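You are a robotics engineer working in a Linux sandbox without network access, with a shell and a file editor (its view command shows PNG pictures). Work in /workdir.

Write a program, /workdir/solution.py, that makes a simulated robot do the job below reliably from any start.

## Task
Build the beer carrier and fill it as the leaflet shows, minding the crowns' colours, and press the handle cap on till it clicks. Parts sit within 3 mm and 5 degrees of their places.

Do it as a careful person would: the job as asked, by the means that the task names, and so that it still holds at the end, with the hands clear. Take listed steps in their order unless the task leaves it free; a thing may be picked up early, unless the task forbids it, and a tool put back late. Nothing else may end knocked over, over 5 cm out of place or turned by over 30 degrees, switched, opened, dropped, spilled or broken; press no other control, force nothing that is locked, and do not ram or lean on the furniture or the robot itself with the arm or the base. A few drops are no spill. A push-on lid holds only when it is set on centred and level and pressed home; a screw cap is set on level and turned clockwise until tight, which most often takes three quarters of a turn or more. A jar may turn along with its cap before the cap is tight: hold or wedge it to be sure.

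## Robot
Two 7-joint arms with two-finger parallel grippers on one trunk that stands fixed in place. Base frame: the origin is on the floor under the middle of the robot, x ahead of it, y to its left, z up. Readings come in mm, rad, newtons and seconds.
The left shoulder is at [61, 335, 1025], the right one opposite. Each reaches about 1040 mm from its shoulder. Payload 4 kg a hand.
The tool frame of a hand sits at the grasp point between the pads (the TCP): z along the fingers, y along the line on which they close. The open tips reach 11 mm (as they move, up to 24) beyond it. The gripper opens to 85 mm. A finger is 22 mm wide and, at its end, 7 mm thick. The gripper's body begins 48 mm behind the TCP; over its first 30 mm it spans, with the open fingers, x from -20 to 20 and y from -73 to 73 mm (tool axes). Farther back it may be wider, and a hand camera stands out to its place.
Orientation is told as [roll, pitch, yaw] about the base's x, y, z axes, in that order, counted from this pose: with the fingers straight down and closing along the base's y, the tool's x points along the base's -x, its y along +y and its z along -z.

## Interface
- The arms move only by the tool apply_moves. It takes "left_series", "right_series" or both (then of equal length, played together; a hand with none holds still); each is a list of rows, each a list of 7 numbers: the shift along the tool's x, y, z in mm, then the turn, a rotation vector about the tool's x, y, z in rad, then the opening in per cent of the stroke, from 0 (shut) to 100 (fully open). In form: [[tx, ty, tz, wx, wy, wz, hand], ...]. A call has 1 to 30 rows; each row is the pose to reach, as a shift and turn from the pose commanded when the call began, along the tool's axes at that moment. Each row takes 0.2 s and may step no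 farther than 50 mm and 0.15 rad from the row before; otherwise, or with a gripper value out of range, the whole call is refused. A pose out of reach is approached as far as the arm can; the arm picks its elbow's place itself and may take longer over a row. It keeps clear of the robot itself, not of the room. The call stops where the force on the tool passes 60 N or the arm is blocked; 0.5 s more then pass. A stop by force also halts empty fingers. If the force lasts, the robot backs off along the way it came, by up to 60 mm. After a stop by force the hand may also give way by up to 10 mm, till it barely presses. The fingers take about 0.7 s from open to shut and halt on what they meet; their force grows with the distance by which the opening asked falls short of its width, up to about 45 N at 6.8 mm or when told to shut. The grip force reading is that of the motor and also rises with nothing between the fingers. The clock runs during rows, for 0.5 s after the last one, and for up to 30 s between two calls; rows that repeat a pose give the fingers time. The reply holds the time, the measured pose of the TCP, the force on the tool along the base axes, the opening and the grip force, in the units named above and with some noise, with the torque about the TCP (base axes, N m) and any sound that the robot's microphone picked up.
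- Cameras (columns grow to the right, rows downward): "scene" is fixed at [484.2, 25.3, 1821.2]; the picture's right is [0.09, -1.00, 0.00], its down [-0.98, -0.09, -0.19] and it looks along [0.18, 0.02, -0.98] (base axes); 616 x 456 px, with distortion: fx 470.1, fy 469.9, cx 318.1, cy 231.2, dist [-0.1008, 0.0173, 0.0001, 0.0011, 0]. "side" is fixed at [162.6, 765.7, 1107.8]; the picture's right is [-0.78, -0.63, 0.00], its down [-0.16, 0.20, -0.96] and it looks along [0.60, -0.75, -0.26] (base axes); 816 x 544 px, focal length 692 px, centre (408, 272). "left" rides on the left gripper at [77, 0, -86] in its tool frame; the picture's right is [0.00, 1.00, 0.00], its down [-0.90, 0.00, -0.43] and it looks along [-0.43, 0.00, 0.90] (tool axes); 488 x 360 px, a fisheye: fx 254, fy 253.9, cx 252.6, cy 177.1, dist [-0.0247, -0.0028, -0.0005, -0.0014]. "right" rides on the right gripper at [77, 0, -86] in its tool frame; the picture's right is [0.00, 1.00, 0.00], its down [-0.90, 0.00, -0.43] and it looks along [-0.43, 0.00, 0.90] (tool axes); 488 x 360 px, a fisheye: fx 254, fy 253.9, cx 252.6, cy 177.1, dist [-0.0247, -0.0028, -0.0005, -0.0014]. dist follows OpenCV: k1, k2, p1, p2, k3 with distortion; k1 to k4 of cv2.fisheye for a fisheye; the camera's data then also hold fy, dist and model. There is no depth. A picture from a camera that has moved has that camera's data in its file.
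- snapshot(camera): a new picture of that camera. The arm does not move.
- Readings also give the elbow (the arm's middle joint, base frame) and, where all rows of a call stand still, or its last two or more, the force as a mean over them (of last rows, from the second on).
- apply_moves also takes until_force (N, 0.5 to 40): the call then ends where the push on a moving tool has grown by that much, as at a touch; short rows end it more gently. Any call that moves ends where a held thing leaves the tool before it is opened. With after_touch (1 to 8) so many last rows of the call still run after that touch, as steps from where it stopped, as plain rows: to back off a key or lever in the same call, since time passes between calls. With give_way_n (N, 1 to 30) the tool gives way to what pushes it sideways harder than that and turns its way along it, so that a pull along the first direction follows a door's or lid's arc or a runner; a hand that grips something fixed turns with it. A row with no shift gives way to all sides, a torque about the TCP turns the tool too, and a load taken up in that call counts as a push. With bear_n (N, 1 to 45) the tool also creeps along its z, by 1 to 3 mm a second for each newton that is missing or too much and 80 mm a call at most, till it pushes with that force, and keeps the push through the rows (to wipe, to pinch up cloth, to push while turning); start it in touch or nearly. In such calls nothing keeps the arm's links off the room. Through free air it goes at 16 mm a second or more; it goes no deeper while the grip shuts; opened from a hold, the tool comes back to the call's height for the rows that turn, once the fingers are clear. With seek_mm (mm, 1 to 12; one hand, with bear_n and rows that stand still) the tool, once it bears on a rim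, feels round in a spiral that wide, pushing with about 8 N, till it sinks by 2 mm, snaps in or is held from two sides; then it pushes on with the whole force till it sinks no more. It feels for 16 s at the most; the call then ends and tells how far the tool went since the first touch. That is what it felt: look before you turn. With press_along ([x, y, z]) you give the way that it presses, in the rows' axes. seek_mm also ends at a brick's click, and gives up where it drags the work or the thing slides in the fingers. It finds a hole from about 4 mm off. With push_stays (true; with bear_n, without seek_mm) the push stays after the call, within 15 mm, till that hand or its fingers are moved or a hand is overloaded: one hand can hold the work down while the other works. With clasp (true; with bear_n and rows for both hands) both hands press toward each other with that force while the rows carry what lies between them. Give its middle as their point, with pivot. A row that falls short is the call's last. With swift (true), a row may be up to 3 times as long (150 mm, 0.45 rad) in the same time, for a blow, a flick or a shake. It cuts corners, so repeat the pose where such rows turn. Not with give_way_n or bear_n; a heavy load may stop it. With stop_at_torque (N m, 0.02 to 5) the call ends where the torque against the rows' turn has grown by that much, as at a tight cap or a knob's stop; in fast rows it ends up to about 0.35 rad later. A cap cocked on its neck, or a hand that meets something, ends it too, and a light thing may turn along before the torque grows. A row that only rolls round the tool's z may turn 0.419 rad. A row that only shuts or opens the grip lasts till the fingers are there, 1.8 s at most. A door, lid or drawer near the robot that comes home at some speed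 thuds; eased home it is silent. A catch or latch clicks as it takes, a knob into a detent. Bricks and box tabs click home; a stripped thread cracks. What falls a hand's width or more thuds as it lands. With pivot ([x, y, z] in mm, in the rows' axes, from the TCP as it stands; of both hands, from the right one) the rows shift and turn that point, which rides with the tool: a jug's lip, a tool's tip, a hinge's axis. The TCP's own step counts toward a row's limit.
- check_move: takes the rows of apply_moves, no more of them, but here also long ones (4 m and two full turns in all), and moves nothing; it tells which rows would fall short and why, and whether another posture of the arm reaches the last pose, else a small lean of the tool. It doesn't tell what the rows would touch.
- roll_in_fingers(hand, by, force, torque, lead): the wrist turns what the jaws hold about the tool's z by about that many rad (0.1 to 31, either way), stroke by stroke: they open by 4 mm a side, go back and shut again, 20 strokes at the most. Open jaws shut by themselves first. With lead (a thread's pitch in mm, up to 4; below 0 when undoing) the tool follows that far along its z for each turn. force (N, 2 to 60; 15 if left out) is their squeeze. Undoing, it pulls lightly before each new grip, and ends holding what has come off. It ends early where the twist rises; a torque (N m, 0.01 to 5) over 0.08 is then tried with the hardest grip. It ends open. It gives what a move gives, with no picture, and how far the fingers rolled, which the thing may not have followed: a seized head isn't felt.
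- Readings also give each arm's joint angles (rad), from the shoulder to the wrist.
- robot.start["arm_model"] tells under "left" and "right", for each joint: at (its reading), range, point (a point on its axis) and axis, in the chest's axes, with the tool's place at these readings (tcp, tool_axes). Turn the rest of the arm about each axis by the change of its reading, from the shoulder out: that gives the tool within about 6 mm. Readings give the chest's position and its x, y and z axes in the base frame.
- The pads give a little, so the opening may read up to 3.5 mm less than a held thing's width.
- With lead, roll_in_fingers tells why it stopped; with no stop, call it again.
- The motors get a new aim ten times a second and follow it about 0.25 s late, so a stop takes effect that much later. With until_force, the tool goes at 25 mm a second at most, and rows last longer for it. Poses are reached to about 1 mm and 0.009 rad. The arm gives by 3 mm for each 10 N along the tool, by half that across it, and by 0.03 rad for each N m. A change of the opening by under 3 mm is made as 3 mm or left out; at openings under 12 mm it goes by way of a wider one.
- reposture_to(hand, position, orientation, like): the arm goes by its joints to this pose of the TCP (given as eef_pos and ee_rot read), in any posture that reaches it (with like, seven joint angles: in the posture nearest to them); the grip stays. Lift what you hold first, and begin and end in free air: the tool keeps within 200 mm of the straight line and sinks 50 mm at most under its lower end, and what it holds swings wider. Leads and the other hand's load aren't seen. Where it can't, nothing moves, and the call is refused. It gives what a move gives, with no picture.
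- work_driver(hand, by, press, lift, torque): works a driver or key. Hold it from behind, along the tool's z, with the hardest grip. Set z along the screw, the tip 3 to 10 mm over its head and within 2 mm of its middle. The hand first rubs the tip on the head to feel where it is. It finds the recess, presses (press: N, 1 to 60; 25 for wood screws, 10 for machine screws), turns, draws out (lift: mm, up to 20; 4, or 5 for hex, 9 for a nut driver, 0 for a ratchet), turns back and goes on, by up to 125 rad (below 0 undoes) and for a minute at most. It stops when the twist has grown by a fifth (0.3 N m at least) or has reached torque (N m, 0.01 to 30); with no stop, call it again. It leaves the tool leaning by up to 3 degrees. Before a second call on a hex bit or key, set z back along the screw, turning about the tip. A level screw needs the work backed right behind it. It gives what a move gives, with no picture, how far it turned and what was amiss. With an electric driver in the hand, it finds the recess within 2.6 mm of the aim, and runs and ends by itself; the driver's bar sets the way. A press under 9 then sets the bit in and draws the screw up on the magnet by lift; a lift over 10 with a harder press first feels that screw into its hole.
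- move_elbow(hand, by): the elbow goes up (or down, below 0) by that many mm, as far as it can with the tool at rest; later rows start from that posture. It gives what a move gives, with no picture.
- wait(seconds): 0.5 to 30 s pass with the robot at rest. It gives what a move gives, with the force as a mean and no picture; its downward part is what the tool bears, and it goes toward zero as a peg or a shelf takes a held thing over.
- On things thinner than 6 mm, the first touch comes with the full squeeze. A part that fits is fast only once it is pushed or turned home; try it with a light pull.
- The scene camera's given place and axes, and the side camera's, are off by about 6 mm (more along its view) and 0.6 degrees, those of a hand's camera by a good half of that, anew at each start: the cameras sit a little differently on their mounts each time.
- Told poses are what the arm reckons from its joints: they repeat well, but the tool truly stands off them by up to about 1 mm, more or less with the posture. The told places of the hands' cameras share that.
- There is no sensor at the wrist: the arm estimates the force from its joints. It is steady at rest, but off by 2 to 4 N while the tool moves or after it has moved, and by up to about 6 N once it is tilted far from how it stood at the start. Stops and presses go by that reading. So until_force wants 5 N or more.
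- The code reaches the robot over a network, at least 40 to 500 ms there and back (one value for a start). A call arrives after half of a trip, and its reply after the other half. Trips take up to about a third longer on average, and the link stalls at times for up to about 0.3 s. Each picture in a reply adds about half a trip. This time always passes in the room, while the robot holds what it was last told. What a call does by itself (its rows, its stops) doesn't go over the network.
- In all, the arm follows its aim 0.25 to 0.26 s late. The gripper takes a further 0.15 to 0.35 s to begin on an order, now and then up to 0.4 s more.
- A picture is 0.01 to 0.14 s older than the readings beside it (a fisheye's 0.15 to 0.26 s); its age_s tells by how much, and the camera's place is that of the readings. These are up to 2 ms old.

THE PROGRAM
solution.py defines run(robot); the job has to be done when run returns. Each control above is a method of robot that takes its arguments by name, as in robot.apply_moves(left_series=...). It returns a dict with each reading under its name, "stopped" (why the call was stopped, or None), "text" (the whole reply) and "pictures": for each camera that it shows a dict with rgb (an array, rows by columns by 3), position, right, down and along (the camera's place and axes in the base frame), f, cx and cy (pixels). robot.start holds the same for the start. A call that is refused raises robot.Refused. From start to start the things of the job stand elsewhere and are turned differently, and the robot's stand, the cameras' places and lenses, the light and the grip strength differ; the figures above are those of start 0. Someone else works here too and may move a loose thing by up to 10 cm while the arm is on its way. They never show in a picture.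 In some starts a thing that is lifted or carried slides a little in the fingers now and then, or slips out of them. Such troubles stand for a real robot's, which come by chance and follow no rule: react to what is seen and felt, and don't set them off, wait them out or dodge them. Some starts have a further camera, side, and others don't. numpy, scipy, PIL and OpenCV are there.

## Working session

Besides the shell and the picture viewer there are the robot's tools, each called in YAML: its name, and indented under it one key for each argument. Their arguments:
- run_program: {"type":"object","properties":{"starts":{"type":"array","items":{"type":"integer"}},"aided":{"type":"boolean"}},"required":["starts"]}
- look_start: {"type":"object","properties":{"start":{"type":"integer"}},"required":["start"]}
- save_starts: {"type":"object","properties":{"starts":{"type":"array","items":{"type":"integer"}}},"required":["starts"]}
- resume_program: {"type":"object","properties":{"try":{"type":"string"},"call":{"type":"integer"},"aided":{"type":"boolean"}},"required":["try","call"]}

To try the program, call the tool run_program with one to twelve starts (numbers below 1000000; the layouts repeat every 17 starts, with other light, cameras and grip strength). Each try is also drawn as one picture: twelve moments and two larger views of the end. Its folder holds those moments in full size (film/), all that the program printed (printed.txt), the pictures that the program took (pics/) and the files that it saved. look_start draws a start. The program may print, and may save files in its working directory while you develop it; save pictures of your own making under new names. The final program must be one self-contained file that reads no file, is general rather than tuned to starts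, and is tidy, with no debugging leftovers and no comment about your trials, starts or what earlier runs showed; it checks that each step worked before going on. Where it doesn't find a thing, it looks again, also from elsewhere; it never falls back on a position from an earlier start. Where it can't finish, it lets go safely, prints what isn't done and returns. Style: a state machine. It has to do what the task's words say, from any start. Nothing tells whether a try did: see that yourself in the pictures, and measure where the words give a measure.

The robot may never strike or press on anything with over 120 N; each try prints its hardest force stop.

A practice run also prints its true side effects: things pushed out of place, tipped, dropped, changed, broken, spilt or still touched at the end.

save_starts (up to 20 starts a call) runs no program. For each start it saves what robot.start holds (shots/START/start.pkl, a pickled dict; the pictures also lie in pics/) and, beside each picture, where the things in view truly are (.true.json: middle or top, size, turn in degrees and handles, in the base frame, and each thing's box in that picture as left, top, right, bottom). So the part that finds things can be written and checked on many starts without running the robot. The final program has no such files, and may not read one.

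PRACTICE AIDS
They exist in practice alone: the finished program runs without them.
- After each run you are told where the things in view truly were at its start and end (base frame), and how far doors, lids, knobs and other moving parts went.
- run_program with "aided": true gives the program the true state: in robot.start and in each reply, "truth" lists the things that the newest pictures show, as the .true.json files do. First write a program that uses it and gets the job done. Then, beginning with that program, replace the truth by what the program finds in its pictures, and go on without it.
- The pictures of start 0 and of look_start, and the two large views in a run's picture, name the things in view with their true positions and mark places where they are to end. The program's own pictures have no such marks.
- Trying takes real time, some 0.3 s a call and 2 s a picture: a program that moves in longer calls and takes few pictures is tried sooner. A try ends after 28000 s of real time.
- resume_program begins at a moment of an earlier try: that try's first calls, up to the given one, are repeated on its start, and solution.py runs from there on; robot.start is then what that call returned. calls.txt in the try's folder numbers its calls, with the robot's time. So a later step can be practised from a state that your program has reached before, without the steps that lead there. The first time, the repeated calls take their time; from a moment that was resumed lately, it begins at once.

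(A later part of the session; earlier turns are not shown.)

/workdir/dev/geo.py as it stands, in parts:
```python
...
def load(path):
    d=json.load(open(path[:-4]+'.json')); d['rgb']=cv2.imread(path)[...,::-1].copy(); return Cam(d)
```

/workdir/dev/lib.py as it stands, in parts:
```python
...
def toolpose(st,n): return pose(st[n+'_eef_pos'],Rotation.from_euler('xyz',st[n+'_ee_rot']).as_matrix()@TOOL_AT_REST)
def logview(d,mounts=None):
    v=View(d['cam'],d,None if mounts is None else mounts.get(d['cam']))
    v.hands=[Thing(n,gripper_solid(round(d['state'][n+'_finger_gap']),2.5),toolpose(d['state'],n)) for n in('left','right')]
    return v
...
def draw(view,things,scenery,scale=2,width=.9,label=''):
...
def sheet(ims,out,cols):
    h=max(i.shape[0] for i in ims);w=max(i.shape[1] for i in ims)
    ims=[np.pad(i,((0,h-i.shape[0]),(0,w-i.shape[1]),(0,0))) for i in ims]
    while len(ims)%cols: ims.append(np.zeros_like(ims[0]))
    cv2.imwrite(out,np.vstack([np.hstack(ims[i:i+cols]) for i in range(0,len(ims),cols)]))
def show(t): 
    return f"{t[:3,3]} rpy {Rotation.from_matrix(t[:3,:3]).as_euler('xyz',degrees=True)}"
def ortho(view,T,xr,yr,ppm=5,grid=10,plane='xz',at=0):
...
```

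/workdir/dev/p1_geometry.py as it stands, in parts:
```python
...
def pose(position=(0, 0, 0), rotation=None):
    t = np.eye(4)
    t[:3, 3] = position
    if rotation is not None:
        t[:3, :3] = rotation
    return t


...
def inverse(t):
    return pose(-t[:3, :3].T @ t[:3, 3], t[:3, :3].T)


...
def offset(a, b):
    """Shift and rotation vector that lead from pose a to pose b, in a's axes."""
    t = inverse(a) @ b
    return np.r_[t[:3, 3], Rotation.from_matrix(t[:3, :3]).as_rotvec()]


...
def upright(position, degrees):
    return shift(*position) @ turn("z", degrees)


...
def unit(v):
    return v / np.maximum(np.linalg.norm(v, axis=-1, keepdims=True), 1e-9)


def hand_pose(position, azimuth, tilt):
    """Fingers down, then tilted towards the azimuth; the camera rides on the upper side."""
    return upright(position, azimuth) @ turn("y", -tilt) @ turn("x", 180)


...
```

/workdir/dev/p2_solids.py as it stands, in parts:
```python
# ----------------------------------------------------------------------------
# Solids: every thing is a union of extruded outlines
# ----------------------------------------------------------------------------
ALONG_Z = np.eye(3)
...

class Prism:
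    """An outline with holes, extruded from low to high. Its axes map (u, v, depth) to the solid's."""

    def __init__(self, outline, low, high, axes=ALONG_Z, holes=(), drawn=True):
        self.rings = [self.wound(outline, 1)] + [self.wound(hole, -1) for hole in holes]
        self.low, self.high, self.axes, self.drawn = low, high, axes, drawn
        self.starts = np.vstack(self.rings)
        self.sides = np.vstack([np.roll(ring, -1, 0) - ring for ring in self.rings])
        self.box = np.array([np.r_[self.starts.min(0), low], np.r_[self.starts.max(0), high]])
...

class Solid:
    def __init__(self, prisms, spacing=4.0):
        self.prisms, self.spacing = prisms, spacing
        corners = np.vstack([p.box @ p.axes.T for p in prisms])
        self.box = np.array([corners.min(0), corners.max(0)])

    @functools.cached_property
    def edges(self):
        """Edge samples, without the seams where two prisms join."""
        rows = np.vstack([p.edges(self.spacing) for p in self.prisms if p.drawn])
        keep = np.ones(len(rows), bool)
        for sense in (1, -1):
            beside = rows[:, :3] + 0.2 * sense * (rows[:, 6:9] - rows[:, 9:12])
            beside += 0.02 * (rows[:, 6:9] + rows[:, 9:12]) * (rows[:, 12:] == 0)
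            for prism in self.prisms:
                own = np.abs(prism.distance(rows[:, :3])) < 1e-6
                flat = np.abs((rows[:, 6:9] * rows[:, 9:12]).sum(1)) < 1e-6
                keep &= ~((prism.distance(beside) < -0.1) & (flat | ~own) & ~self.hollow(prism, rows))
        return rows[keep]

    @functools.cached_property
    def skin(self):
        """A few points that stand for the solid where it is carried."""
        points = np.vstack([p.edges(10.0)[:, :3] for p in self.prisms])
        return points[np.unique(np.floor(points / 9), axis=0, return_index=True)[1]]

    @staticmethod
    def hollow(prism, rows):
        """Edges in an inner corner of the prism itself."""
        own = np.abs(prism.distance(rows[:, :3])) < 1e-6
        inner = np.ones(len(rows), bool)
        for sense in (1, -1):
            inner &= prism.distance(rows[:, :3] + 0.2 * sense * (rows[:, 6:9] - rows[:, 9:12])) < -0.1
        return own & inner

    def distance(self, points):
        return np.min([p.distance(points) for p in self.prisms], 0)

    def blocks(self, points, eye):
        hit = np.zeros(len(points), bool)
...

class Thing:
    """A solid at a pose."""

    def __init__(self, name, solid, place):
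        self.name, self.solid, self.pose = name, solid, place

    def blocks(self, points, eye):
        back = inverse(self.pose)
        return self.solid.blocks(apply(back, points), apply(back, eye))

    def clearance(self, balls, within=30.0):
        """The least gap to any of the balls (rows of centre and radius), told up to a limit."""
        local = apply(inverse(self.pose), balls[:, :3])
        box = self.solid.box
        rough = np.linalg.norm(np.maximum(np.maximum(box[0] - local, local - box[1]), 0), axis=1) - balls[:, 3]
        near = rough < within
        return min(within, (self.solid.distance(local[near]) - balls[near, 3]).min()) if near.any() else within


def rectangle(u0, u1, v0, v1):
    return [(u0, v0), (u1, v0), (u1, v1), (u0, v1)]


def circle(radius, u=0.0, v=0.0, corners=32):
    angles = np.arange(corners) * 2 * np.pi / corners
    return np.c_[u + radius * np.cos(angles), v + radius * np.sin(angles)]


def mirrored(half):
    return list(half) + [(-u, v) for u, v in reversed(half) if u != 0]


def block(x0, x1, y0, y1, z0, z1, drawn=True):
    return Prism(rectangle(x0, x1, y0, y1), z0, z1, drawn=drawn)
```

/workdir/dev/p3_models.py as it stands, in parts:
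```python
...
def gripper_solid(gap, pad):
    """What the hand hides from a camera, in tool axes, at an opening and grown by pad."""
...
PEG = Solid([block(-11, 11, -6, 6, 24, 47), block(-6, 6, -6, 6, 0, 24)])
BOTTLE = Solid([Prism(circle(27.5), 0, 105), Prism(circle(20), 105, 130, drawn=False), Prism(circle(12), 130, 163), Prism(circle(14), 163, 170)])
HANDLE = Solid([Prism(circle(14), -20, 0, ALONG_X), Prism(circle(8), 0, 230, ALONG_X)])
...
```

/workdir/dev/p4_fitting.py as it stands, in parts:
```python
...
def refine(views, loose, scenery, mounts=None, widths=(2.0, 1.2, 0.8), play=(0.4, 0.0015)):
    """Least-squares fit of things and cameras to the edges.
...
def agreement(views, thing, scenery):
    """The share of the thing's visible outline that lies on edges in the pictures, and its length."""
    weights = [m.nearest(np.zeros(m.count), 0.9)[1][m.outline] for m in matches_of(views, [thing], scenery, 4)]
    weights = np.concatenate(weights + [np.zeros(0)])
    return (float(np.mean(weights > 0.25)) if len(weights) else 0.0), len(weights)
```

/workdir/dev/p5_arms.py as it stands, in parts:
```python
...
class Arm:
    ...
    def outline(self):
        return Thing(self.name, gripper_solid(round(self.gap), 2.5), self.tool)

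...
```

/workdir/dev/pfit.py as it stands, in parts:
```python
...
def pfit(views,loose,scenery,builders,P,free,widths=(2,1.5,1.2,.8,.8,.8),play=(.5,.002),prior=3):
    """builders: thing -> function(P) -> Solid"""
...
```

View /workdir/v/a.png

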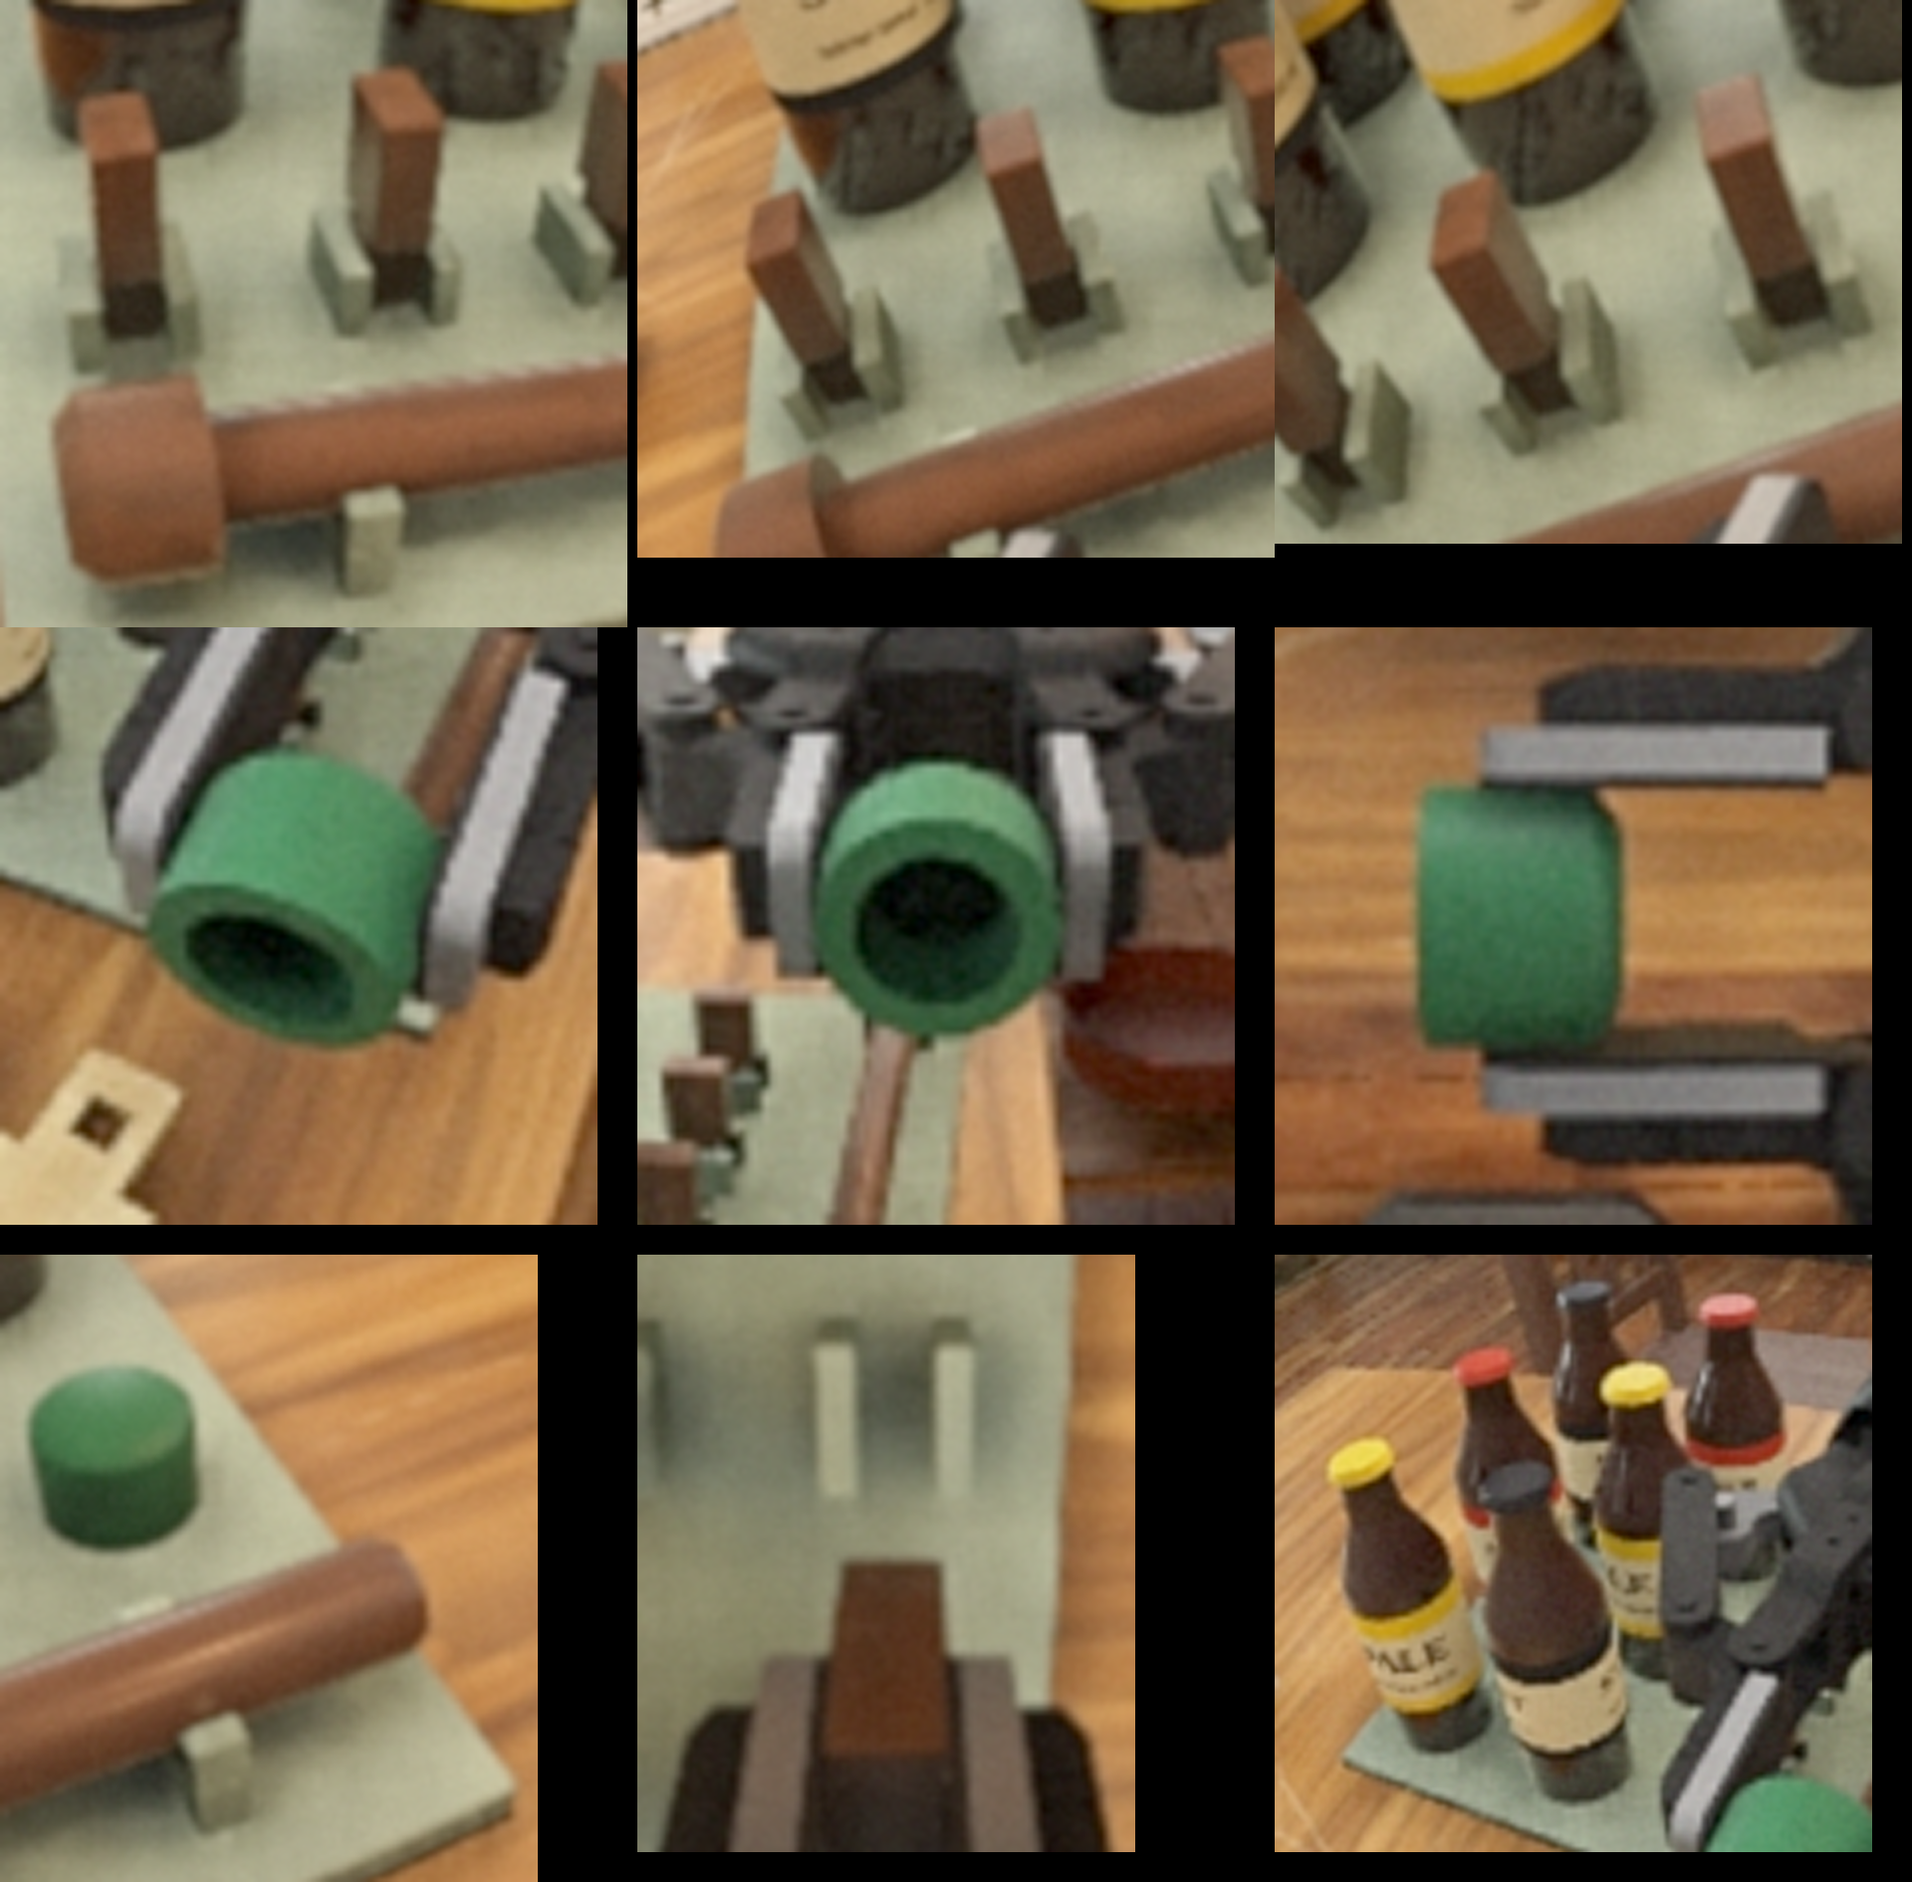

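```bash
cd /workdir/dev; python3 - <<'E'
s=open('p2_solids.py').read()
a=s.index('class Prism:'); b=s.index('class Solid:')
new='''class Outline:
    """A flat shape with holes."""

    def __init__(self, border, holes=()):
        self.rings = [self.wound(border, 1)] + [self.wound(hole, -1) for hole in holes]
        self.starts = np.vstack(self.rings)
        self.sides = np.vstack([np.roll(ring, -1, 0) - ring for ring in self.rings])

    @staticmethod
    def wound(ring, sense):
        ring = np.array(ring, float)
        following = np.roll(ring, -1, 0)
        area = np.sum(ring[:, 0] * following[:, 1] - ring[:, 1] * following[:, 0])
        return ring if area * sense > 0 else ring[::-1]

    def encloses(self, flat):
        rel = flat[:, None] - self.starts
        spans = (rel[..., 1] < 0) != (rel[..., 1] < self.sides[:, 1])
        left = (self.sides[:, 0] * rel[..., 1] - self.sides[:, 1] * rel[..., 0]) * self.sides[:, 1] > 0
        return (spans & left).sum(1) % 2 == 1

    def distance(self, flat):
        """Signed distance of points, below zero inside."""
        rel = flat[:, None] - self.starts
        along = np.clip((rel * self.sides).sum(-1) / (self.sides ** 2).sum(-1), 0, 1)
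        gap = np.linalg.norm(rel - along[..., None] * self.sides, axis=-1).min(1)
        return np.where(self.encloses(flat), -gap, gap)

    def meets(self, first, way):
        """Which of the segments touch the shape."""
        rel = self.starts - first[:, None]
        det = way[:, None, 0] * self.sides[:, 1] - way[:, None, 1] * self.sides[:, 0]
        det[np.abs(det) < 1e-9] = 1e-9
        on_way = (rel[..., 0] * self.sides[:, 1] - rel[..., 1] * self.sides[:, 0]) / det
        on_side = (rel[..., 0] * way[:, None, 1] - rel[..., 1] * way[:, None, 0]) / det
        crosses = ((on_way > 0) & (on_way < 1) & (on_side >= 0) & (on_side <= 1)).any(1)
        return crosses | self.encloses(first + way / 2)


def edge_samples(a, b, first, second, sharp, spacing):
    """Rows of point, direction, both faces' normals and whether the edge is sharp."""
    length = np.linalg.norm(b - a)
    trim = 1.0 if length > 6 else 0.0
    count = int(max(1, round((length - 2 * trim) / (spacing if length > 25 else spacing / 2))))
    steps = trim + (np.arange(count) + 0.5) * (length - 2 * trim) / count
    return np.c_[a + np.outer(steps, (b - a) / length), np.tile(np.r_[(b - a) / length, first, second, sharp], (count, 1))]


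class Shape:
    """Part of a solid; its axes map its own (u, v, depth) to the solid's."""

    def blocks(self, points, eye):
        """Which sight lines from the points to the eye pass through the shape."""
        local = points @ self.axes
        ray = eye @ self.axes - local
        ray[np.abs(ray) < 1e-6] = 1e-6
        limits = (self.box[:, None] - local) / ray
        enter = np.maximum(limits.min(0).max(1), 0)
        leave = np.minimum(limits.max(0).min(1), 1)
        hit = leave > enter
        if hit.any():
            hit[hit] = self.meets(local[hit] + ray[hit] * enter[hit, None], ray[hit] * (leave - enter)[hit, None])
        return hit

    def edges(self, spacing):
        rows = np.vstack([edge_samples(*edge, spacing) for edge in self.lines()])
        rows[:, :12] = (rows[:, :12].reshape(-1, 3) @ self.axes.T).reshape(-1, 12)
        return rows


class Prism(Shape):
    """An outline extruded from low to high."""

    def __init__(self, border, low, high, axes=ALONG_Z, holes=()):
        self.outline, self.low, self.high, self.axes = Outline(border, holes), low, high, axes
        self.box = np.array([np.r_[self.outline.starts.min(0), low], np.r_[self.outline.starts.max(0), high]])

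    def distance(self, points):
        local = points @ self.axes
        across = self.outline.distance(local[:, :2])
        deep = np.maximum(self.low - local[:, 2], local[:, 2] - self.high)
        return np.hypot(np.maximum(across, 0), np.maximum(deep, 0)) + np.minimum(np.maximum(across, deep), 0)

    def meets(self, first, way):
        return self.outline.meets(first[:, :2], way[:, :2])

    def lines(self):
        for ring in self.outline.rings:
            sides = unit(np.roll(ring, -1, 0) - ring)
            normals = np.c_[sides[:, 1], -sides[:, 0], np.zeros(len(ring))]
            for i, corner in enumerate(ring):
                following = ring[(i + 1) % len(ring)]
                yield np.r_[corner, self.low], np.r_[following, self.low], normals[i], -UP, 1
                yield np.r_[corner, self.high], np.r_[following, self.high], normals[i], UP, 1
                yield (np.r_[corner, self.low], np.r_[corner, self.high], normals[i - 1], normals[i],
                       normals[i - 1] @ normals[i] < 0.5)


class Turned(Shape):
    """A profile of (radius, depth) from the axis round to the axis, turned about it."""

    FACETS = 32

    def __init__(self, profile, axes=ALONG_Z):
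        self.profile, self.outline, self.axes = np.array(profile, float), Outline(mirrored(profile)), axes
        (_, low), (radius, high) = self.profile.min(0), self.profile.max(0)
        self.box = np.array([[-radius, -radius, low], [radius, radius, high]])

    @staticmethod
    def flat(local):
        return np.c_[np.hypot(local[:, 0], local[:, 1]), local[:, 2]]

    def distance(self, points):
        return self.outline.distance(self.flat(points @ self.axes))

    def meets(self, first, way):
        along = first[:, None] + np.linspace(0.03, 0.97, 12)[:, None] * way[:, None]
        return self.outline.encloses(self.flat(along.reshape(-1, 3))).reshape(len(first), -1).any(1)

    def lines(self):
        sides = unit(np.diff(self.profile, axis=0))
        normals = np.c_[sides[:, 1], -sides[:, 0]]

        def spun(flat, facet):
            angle = facet * 2 * math.pi / self.FACETS
            return np.array([flat[0] * math.cos(angle), flat[0] * math.sin(angle), flat[1]])

        for facet in range(self.FACETS):
            for i, (corner, following) in enumerate(zip(self.profile, self.profile[1:])):
                if i > 0:
                    yield (spun(corner, facet), spun(corner, facet + 1), spun(normals[i - 1], facet + 0.5),
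                           spun(normals[i], facet + 0.5), normals[i - 1] @ normals[i] < 0.5)
                if abs(corner[1] - following[1]) > 2.5 and min(corner[0], following[0]) > 0:
                    yield (spun(corner, facet), spun(following, facet), spun(normals[i], facet - 0.5),
                           spun(normals[i], facet + 0.5), 0)


'''
s=s[:a]+new+s[b:]
a=s.index('class Solid:'); b=s.index('class Thing:')
new='''class Solid:
    def __init__(self, shapes, spacing=4.0):
        self.shapes, self.spacing = shapes, spacing
        corners = np.vstack([shape.box @ shape.axes.T for shape in shapes])
        self.box = np.array([corners.min(0), corners.max(0)])

    @functools.cached_property
    def edges(self):
        """Edge samples, without the seams where two shapes join."""
        kept = []
        for shape in self.shapes:
            rows = shape.edges(self.spacing)
            for other in self.shapes:
                for sense in (1, -1) if other is not shape else ():
                    rows = rows[other.distance(rows[:, :3] + 0.2 * sense * (rows[:, 6:9] - rows[:, 9:12])) > -0.1]
            kept.append(rows)
        return np.vstack(kept)

    @functools.cached_property
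    def skin(self):
        """A few points that stand for the solid where it is carried."""
        points = self.edges[:, :3]
        return points[np.unique(np.floor(points / 9), axis=0, return_index=True)[1]]

    def distance(self, points):
        return np.min([shape.distance(points) for shape in self.shapes], 0)

    def blocks(self, points, eye):
        return np.any([shape.blocks(points, eye) for shape in self.shapes], 0)


'''
s=s[:a]+new+s[b:]
s=s.replace('''def block(x0, x1, y0, y1, z0, z1, drawn=True):
    return Prism(rectangle(x0, x1, y0, y1), z0, z1, drawn=drawn)''','''def block(x0, x1, y0, y1, z0, z1):
    return Prism(rectangle(x0, x1, y0, y1), z0, z1)''').replace('every thing is a union of extruded outlines','every thing is a union of extruded or turned outlines')
open('p2_solids.py','w').write(s)
s=open('p3_models.py').read()
s=s.replace("Prism(circle(20), 105, 130, drawn=False)","Prism(circle(20), 105, 130)")
open('p3_models.py','w').write(s)
E
cat > m5.py <<'E'
from pfit import *
log=pickle.load(open('/workdir/runs/005_start0/log.pkl','rb'))
mounts=pickle.load(open('/workdir/dev/mounts5.pkl','rb'))
V={i:logview(log[i],mounts) for i in range(12,27)}
M=upright((694,-276,740),-3.7)
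ims=[ortho(V[22],M,(-170,20),(-160,160),3,10,'xy',9),ortho(V[22],M,(-170,20),(-160,160),3,10,'xy',31),ortho(V[22],M,(-170,20),(-160,160),3,10,'xy',21)]
B=upright((714,-277,749),180+0)
ims+=[ortho(V[18],upright((808,-193,749),-52),(-60,60),(-10,190),4,10,'yz',0)[:,::-1],ortho(V[21],upright((633,-166,749),-3.7),(-60,30),(-10,60),6,5,'yz',-11),ortho(V[17],upright((808,-193,749),-52),(-60,60),(-10,190),4,10,'yz',0)]
sheet(ims,'../v/a.png',3)
E
python3 m5.py
```

```text
(no output)
```

View /workdir/v/a.png

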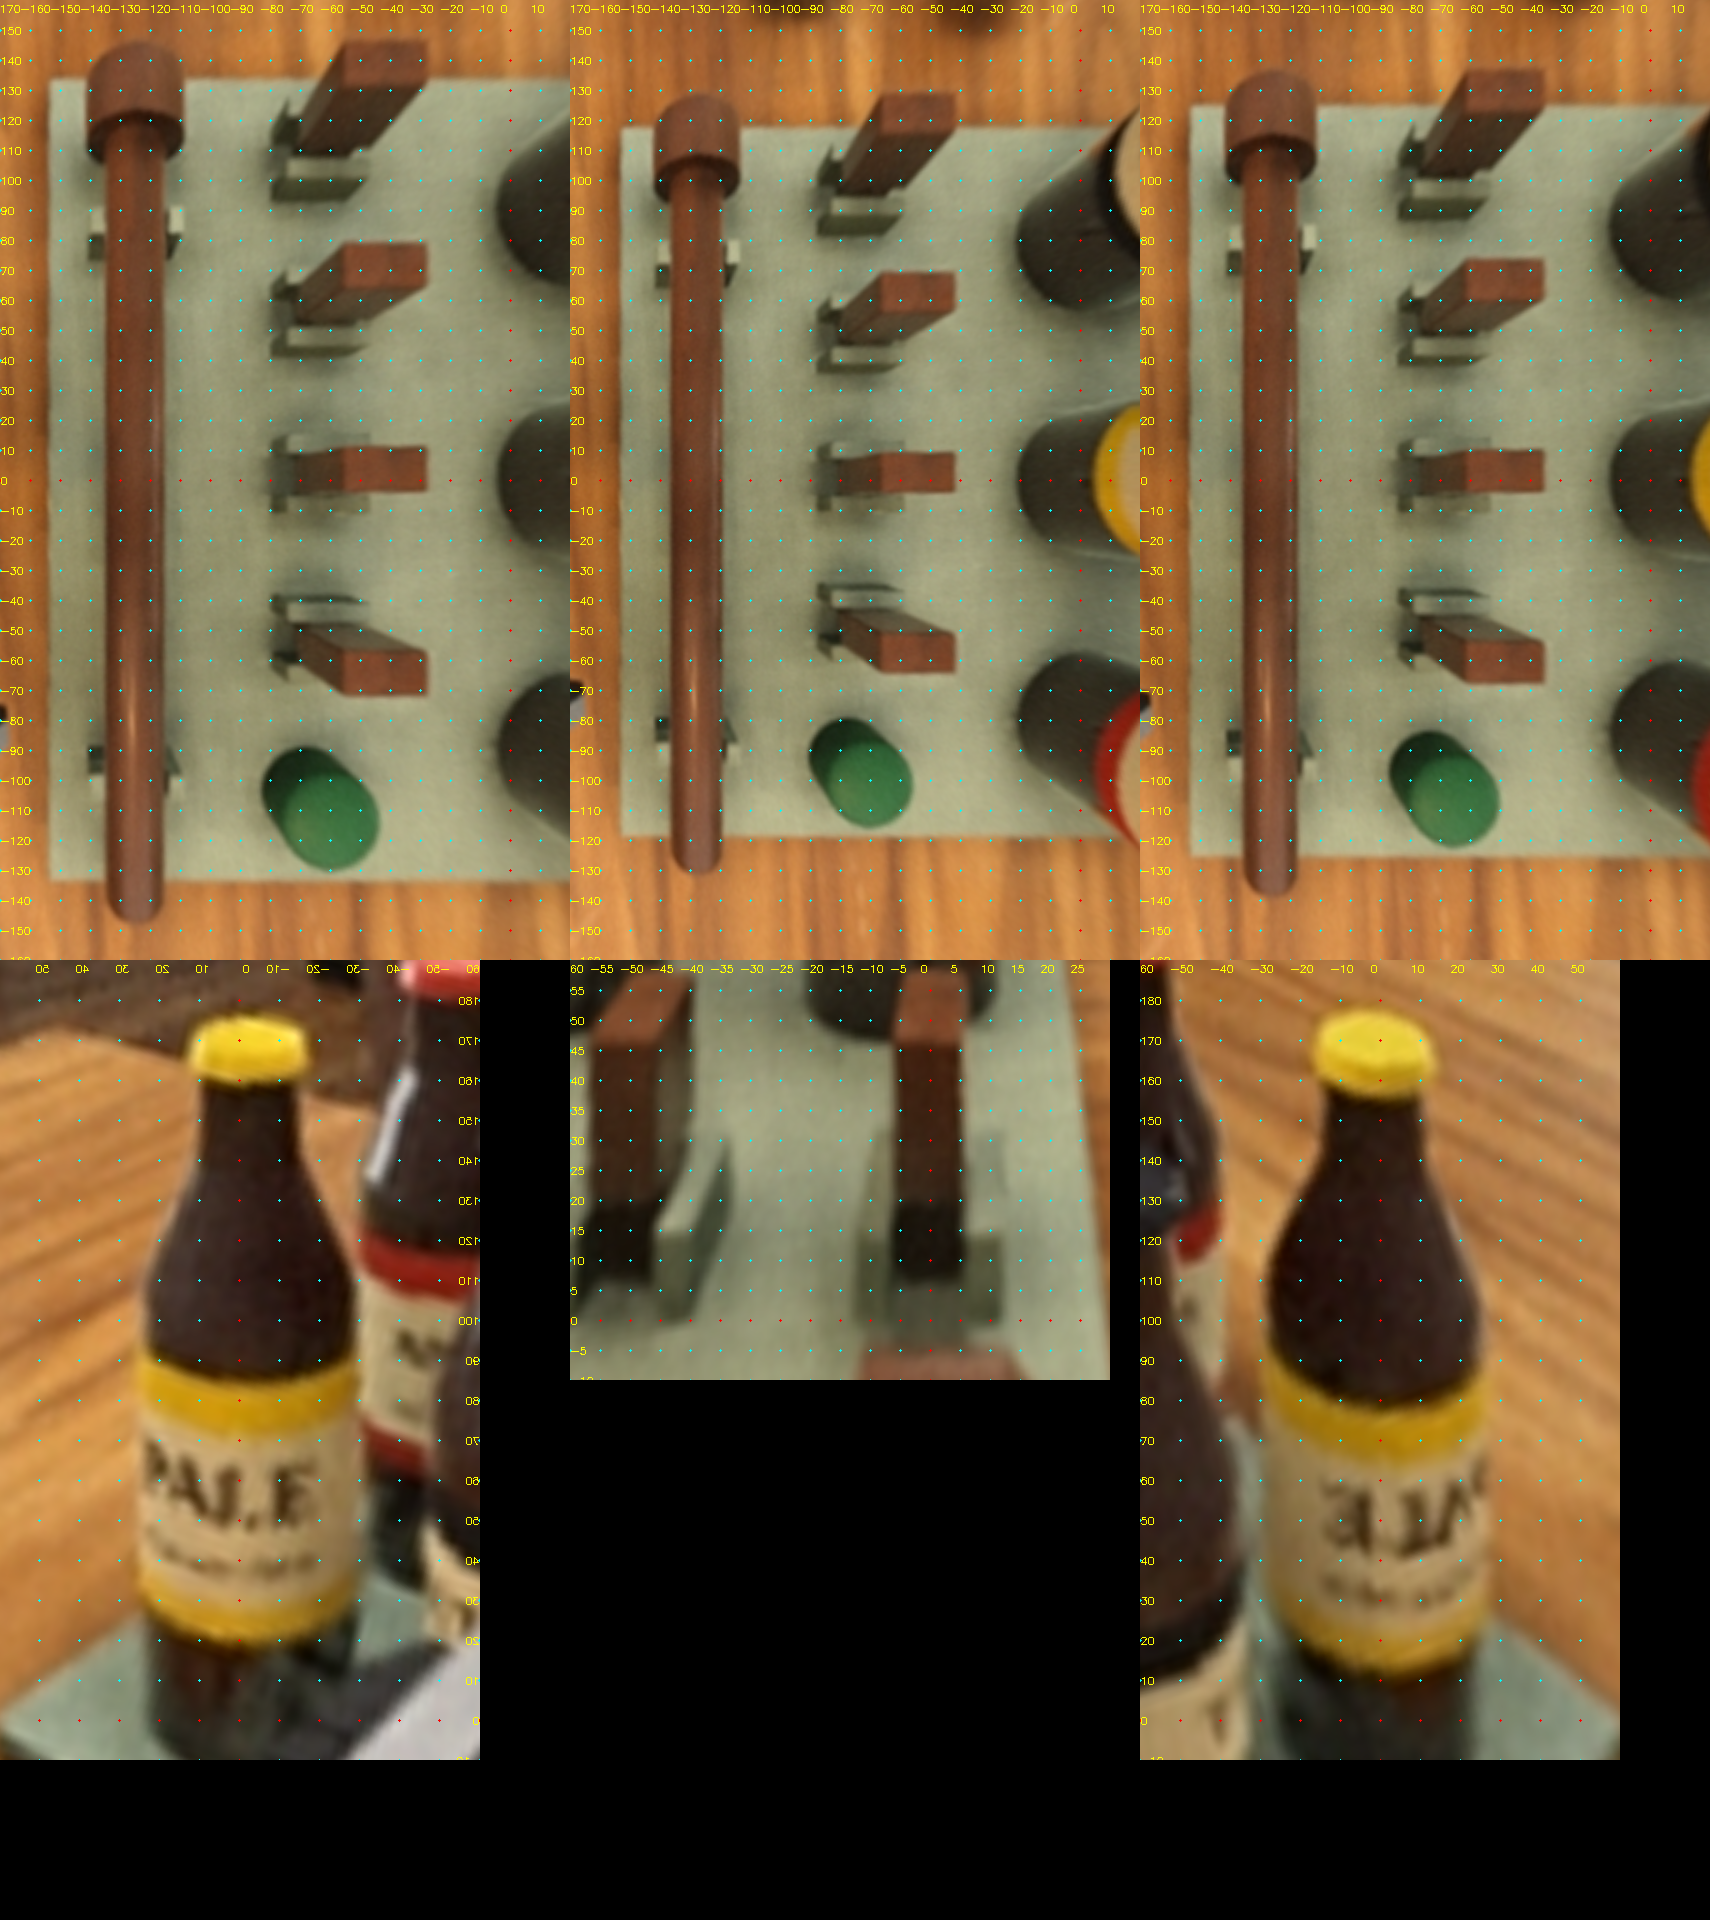

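```bash
cd /workdir/dev; cat > m6.py <<'E'
from pfit import *
log=pickle.load(open('/workdir/runs/005_start0/log.pkl','rb'))
mounts=pickle.load(open('/workdir/dev/mounts5.pkl','rb'))
V={i:logview(log[i],mounts) for i in range(12,27)}
M=upright((694,-276,740),-3.7)
P=dict(pw=22,pt=12,pz=19,ph=47,sw=12, hr=8.5,Hr=14,Hl=18,Hc=3,hl=238,tc=2, cr=15,ch=23,cc=2.5,cb=10,
 br=27.5,b1=105,b2=122,r2=22,b3=141,nr=12.5,nr2=12.3,c0=163,c1=170,kr=14.5, ml=307,mw=268,mh=9,hx=-68,hlen=24,hh=14,hi=7,ho=12,y0=105,dy=52)
def peg(P): return Solid([Prism(mirrored([(P['sw']/2,0),(P['sw']/2,P['pz']),(P['pw']/2,P['pz']),(P['pw']/2,P['ph'])]),-P['pt']/2,P['pt']/2,ALONG_Y)],3)
def handle(P): return Solid([Turned([(0,-P['Hl']),(P['Hr']-P['Hc'],-P['Hl']),(P['Hr'],P['Hc']-P['Hl']),(P['Hr'],0),(P['hr'],0),(P['hr'],P['hl']-P['tc']),(P['hr']-P['tc'],P['hl']),(0,P['hl'])],ALONG_X)])
def cap(P): return Solid([Turned([(0,18),(P['cb'],18),(P['cb'],0),(P['cr'],0),(P['cr'],P['ch']-P['cc']),(P['cr']-P['cc'],P['ch']),(0,P['ch'])])])
def bottle(P): return Solid([Turned([(0,0),(P['br'],0),(P['br'],P['b1']),(P['r2'],P['b2']),(P['nr'],P['b3']),(P['nr2'],P['c0']),(P['kr'],P['c0']),(P['kr']-.5,P['c1']),(0,P['c1'])])])
def mat(P): return Solid([block(-P['ml']/2,P['ml']/2,-P['mw']/2,P['mw']/2,0,P['mh'])]+[block(P['hx']-P['hlen']/2,P['hx']+P['hlen']/2,P['y0']-i*P['dy']+s*P['hi'],P['y0']-i*P['dy']+s*P['ho'],P['mh'],P['mh']+P['hh']) for i in range(4) for s in(1,-1)])
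B={};loose={}
def add(n,b,T,sp): t=Thing(n,b(P),T); B[t]=b; loose[t]=(T.copy(),sp); return t
m=add('mat',mat,M,[3,3,.3,.001,.001,.03])
pegs=[add('peg',peg,upright(p+(749,),-3.7),[2,2,.5,.01,.01,.03]) for p in((633,-166),(630,-218),(627,-270),(623,-322))]
bs=[add('b',bottle,upright(p+(749,),0),[2,2,.3,.001,.001,.001]) for p in((720,-187),(714,-277),(708,-366),(808,-193),(802,-283),(796,-372))]
c=add('cap',cap,upright((620,-375,749),0),[3,3,.3,.001,.001,.001])
h=add('h',handle,M@upright((-127,106,31),-90),[4,3,4,.001,.01,.02])
views=[V[i] for i in range(20,27)]
sc=list(loose)
refine(views,loose,sc,widths=(3,2))
free=[k for k in P if k not in('cb',)]
pfit(views,loose,sc,B,P,free,widths=(2.5,2,1.5,1.2,1,.8,.8))
for t in sc: print(t.name,show(inverse(m.pose)@t.pose),agreement(views,t,sc))
print(show(m.pose))
sheet([draw(views[i],sc,sc) for i in (1,2,5,6)],'../v/a.png',2)
# held cap
T=toolpose(log[17]['state'],'right'); c2=Thing('c',cap(P),T@inverse(hand_pose((0,0,30),0,0)))
vs=[V[i] for i in(16,17,18,19)]
for v in vs: v.hands=[Thing(t.name,gripper_solid(30 if t.name=='right' else 85,.3),t.pose) for t in v.hands]
pfit(vs,{c2:(c2.pose.copy(),[2,1,2,.02,.02,.001])},[c2],{c2:cap},P,['cr','ch','cc','cb'])
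print(show(inverse(T)@c2.pose))
for v in vs: print(offset(v.told@mounts[v.name],v.pose)*[1,1,1,1e3,1e3,1e3])
sheet([draw(v,[c2],[c2],4)[500:1100,700:1300] for v in vs],'../v/b.png',4)
E
python3 m6.py
```

```text
pw=21.05±0.07  pt=11.44±0.04  pz=17.23±0.16  ph=44.90±0.15  sw=11.94±0.21  hr=8.61±0.03  Hr=14.33±0.06  Hl=21.99±0.13  Hc=3.88±0.19  hl=233.77±0.28  tc=7.59±0.25  cr=14.66±0.06  ch=19.95±0.52  cc=2.18±0.63  br=26.32±0.04  b1=104.29±0.30  b2=120.83±2.72  r2=19.44±1.12  b3=139.97±0.64  nr=11.79±0.19  nr2=12.06±0.50  c0=160.58±0.35  c1=168.27±0.28  kr=14.25±0.07  ml=311.55±0.44  mw=271.09±0.26  mh=8.57±0.13  hx=-68.42±0.19  hlen=25.20±0.09  hh=15.88±0.11  hi=6.45±0.04  ho=12.33±0.04  y0=105.52±0.12  dy=52.25±0.05
mat [0. 0. 0.] rpy [0. 0. 0.] (0.9266155531215772, 1826)
peg [-68.16 105.16  10.73] rpy [ 0.35 -0.17  0.39] (0.8793650793650793, 315)
peg [-68.17  53.25  10.69] rpy [ 0.14 -0.17  0.1 ] (0.8952618453865336, 401)
peg [-68.38   0.69  10.85] rpy [-0.26 -0.12 -0.23] (0.8932291666666666, 384)
peg [-68.52 -51.28  11.  ] rpy [ 0.01  0.05 -0.87] (0.8932291666666666, 384)
b [20.3  90.43 10.52] rpy [0.03 0.01 3.75] (0.879154078549849, 662)
b [19.71 -0.18 11.05] rpy [0.04 0.04 3.75] (0.8403614457831325, 664)
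b [ 19.87 -90.48  10.99] rpy [0.07 0.01 3.75] (0.8790560471976401, 678)
b [107.85  91.    10.52] rpy [0.11 0.13 3.75] (0.8872832369942196, 346)
b [108.6    0.07  10.37] rpy [0.03 0.07 3.76] (0.9367469879518072, 332)
b [108.38 -90.01  10.61] rpy [0.12 0.05 3.75] (0.9014492753623189, 345)
cap [ -69.34 -104.69    9.89] rpy [0.06 0.06 3.75] (1.0, 320)
h [-129.33  100.28   30.68] rpy [ -0.07  -0.03 -89.97] (0.9269162210338681, 1122)
[ 695.33 -275.48  738.57] rpy [-0.06 -0.07 -3.75]
cr=14.75±0.08  ch=19.93±0.33  cc=1.59±0.44  cb=9.88±0.08
[ 1.28 -0.27 29.23] rpy [179.91  -0.5    0.  ]
[-1.06 -0.4  -0.62  0.59 -2.4   0.29]
[-0.45  0.25  0.23 -0.73 -1.1   0.21]
[-0.4   0.4   0.27 -1.21 -1.32 -0.07]
[-0.28 -0.31 -0.11  0.85 -0.79  0.18]
```

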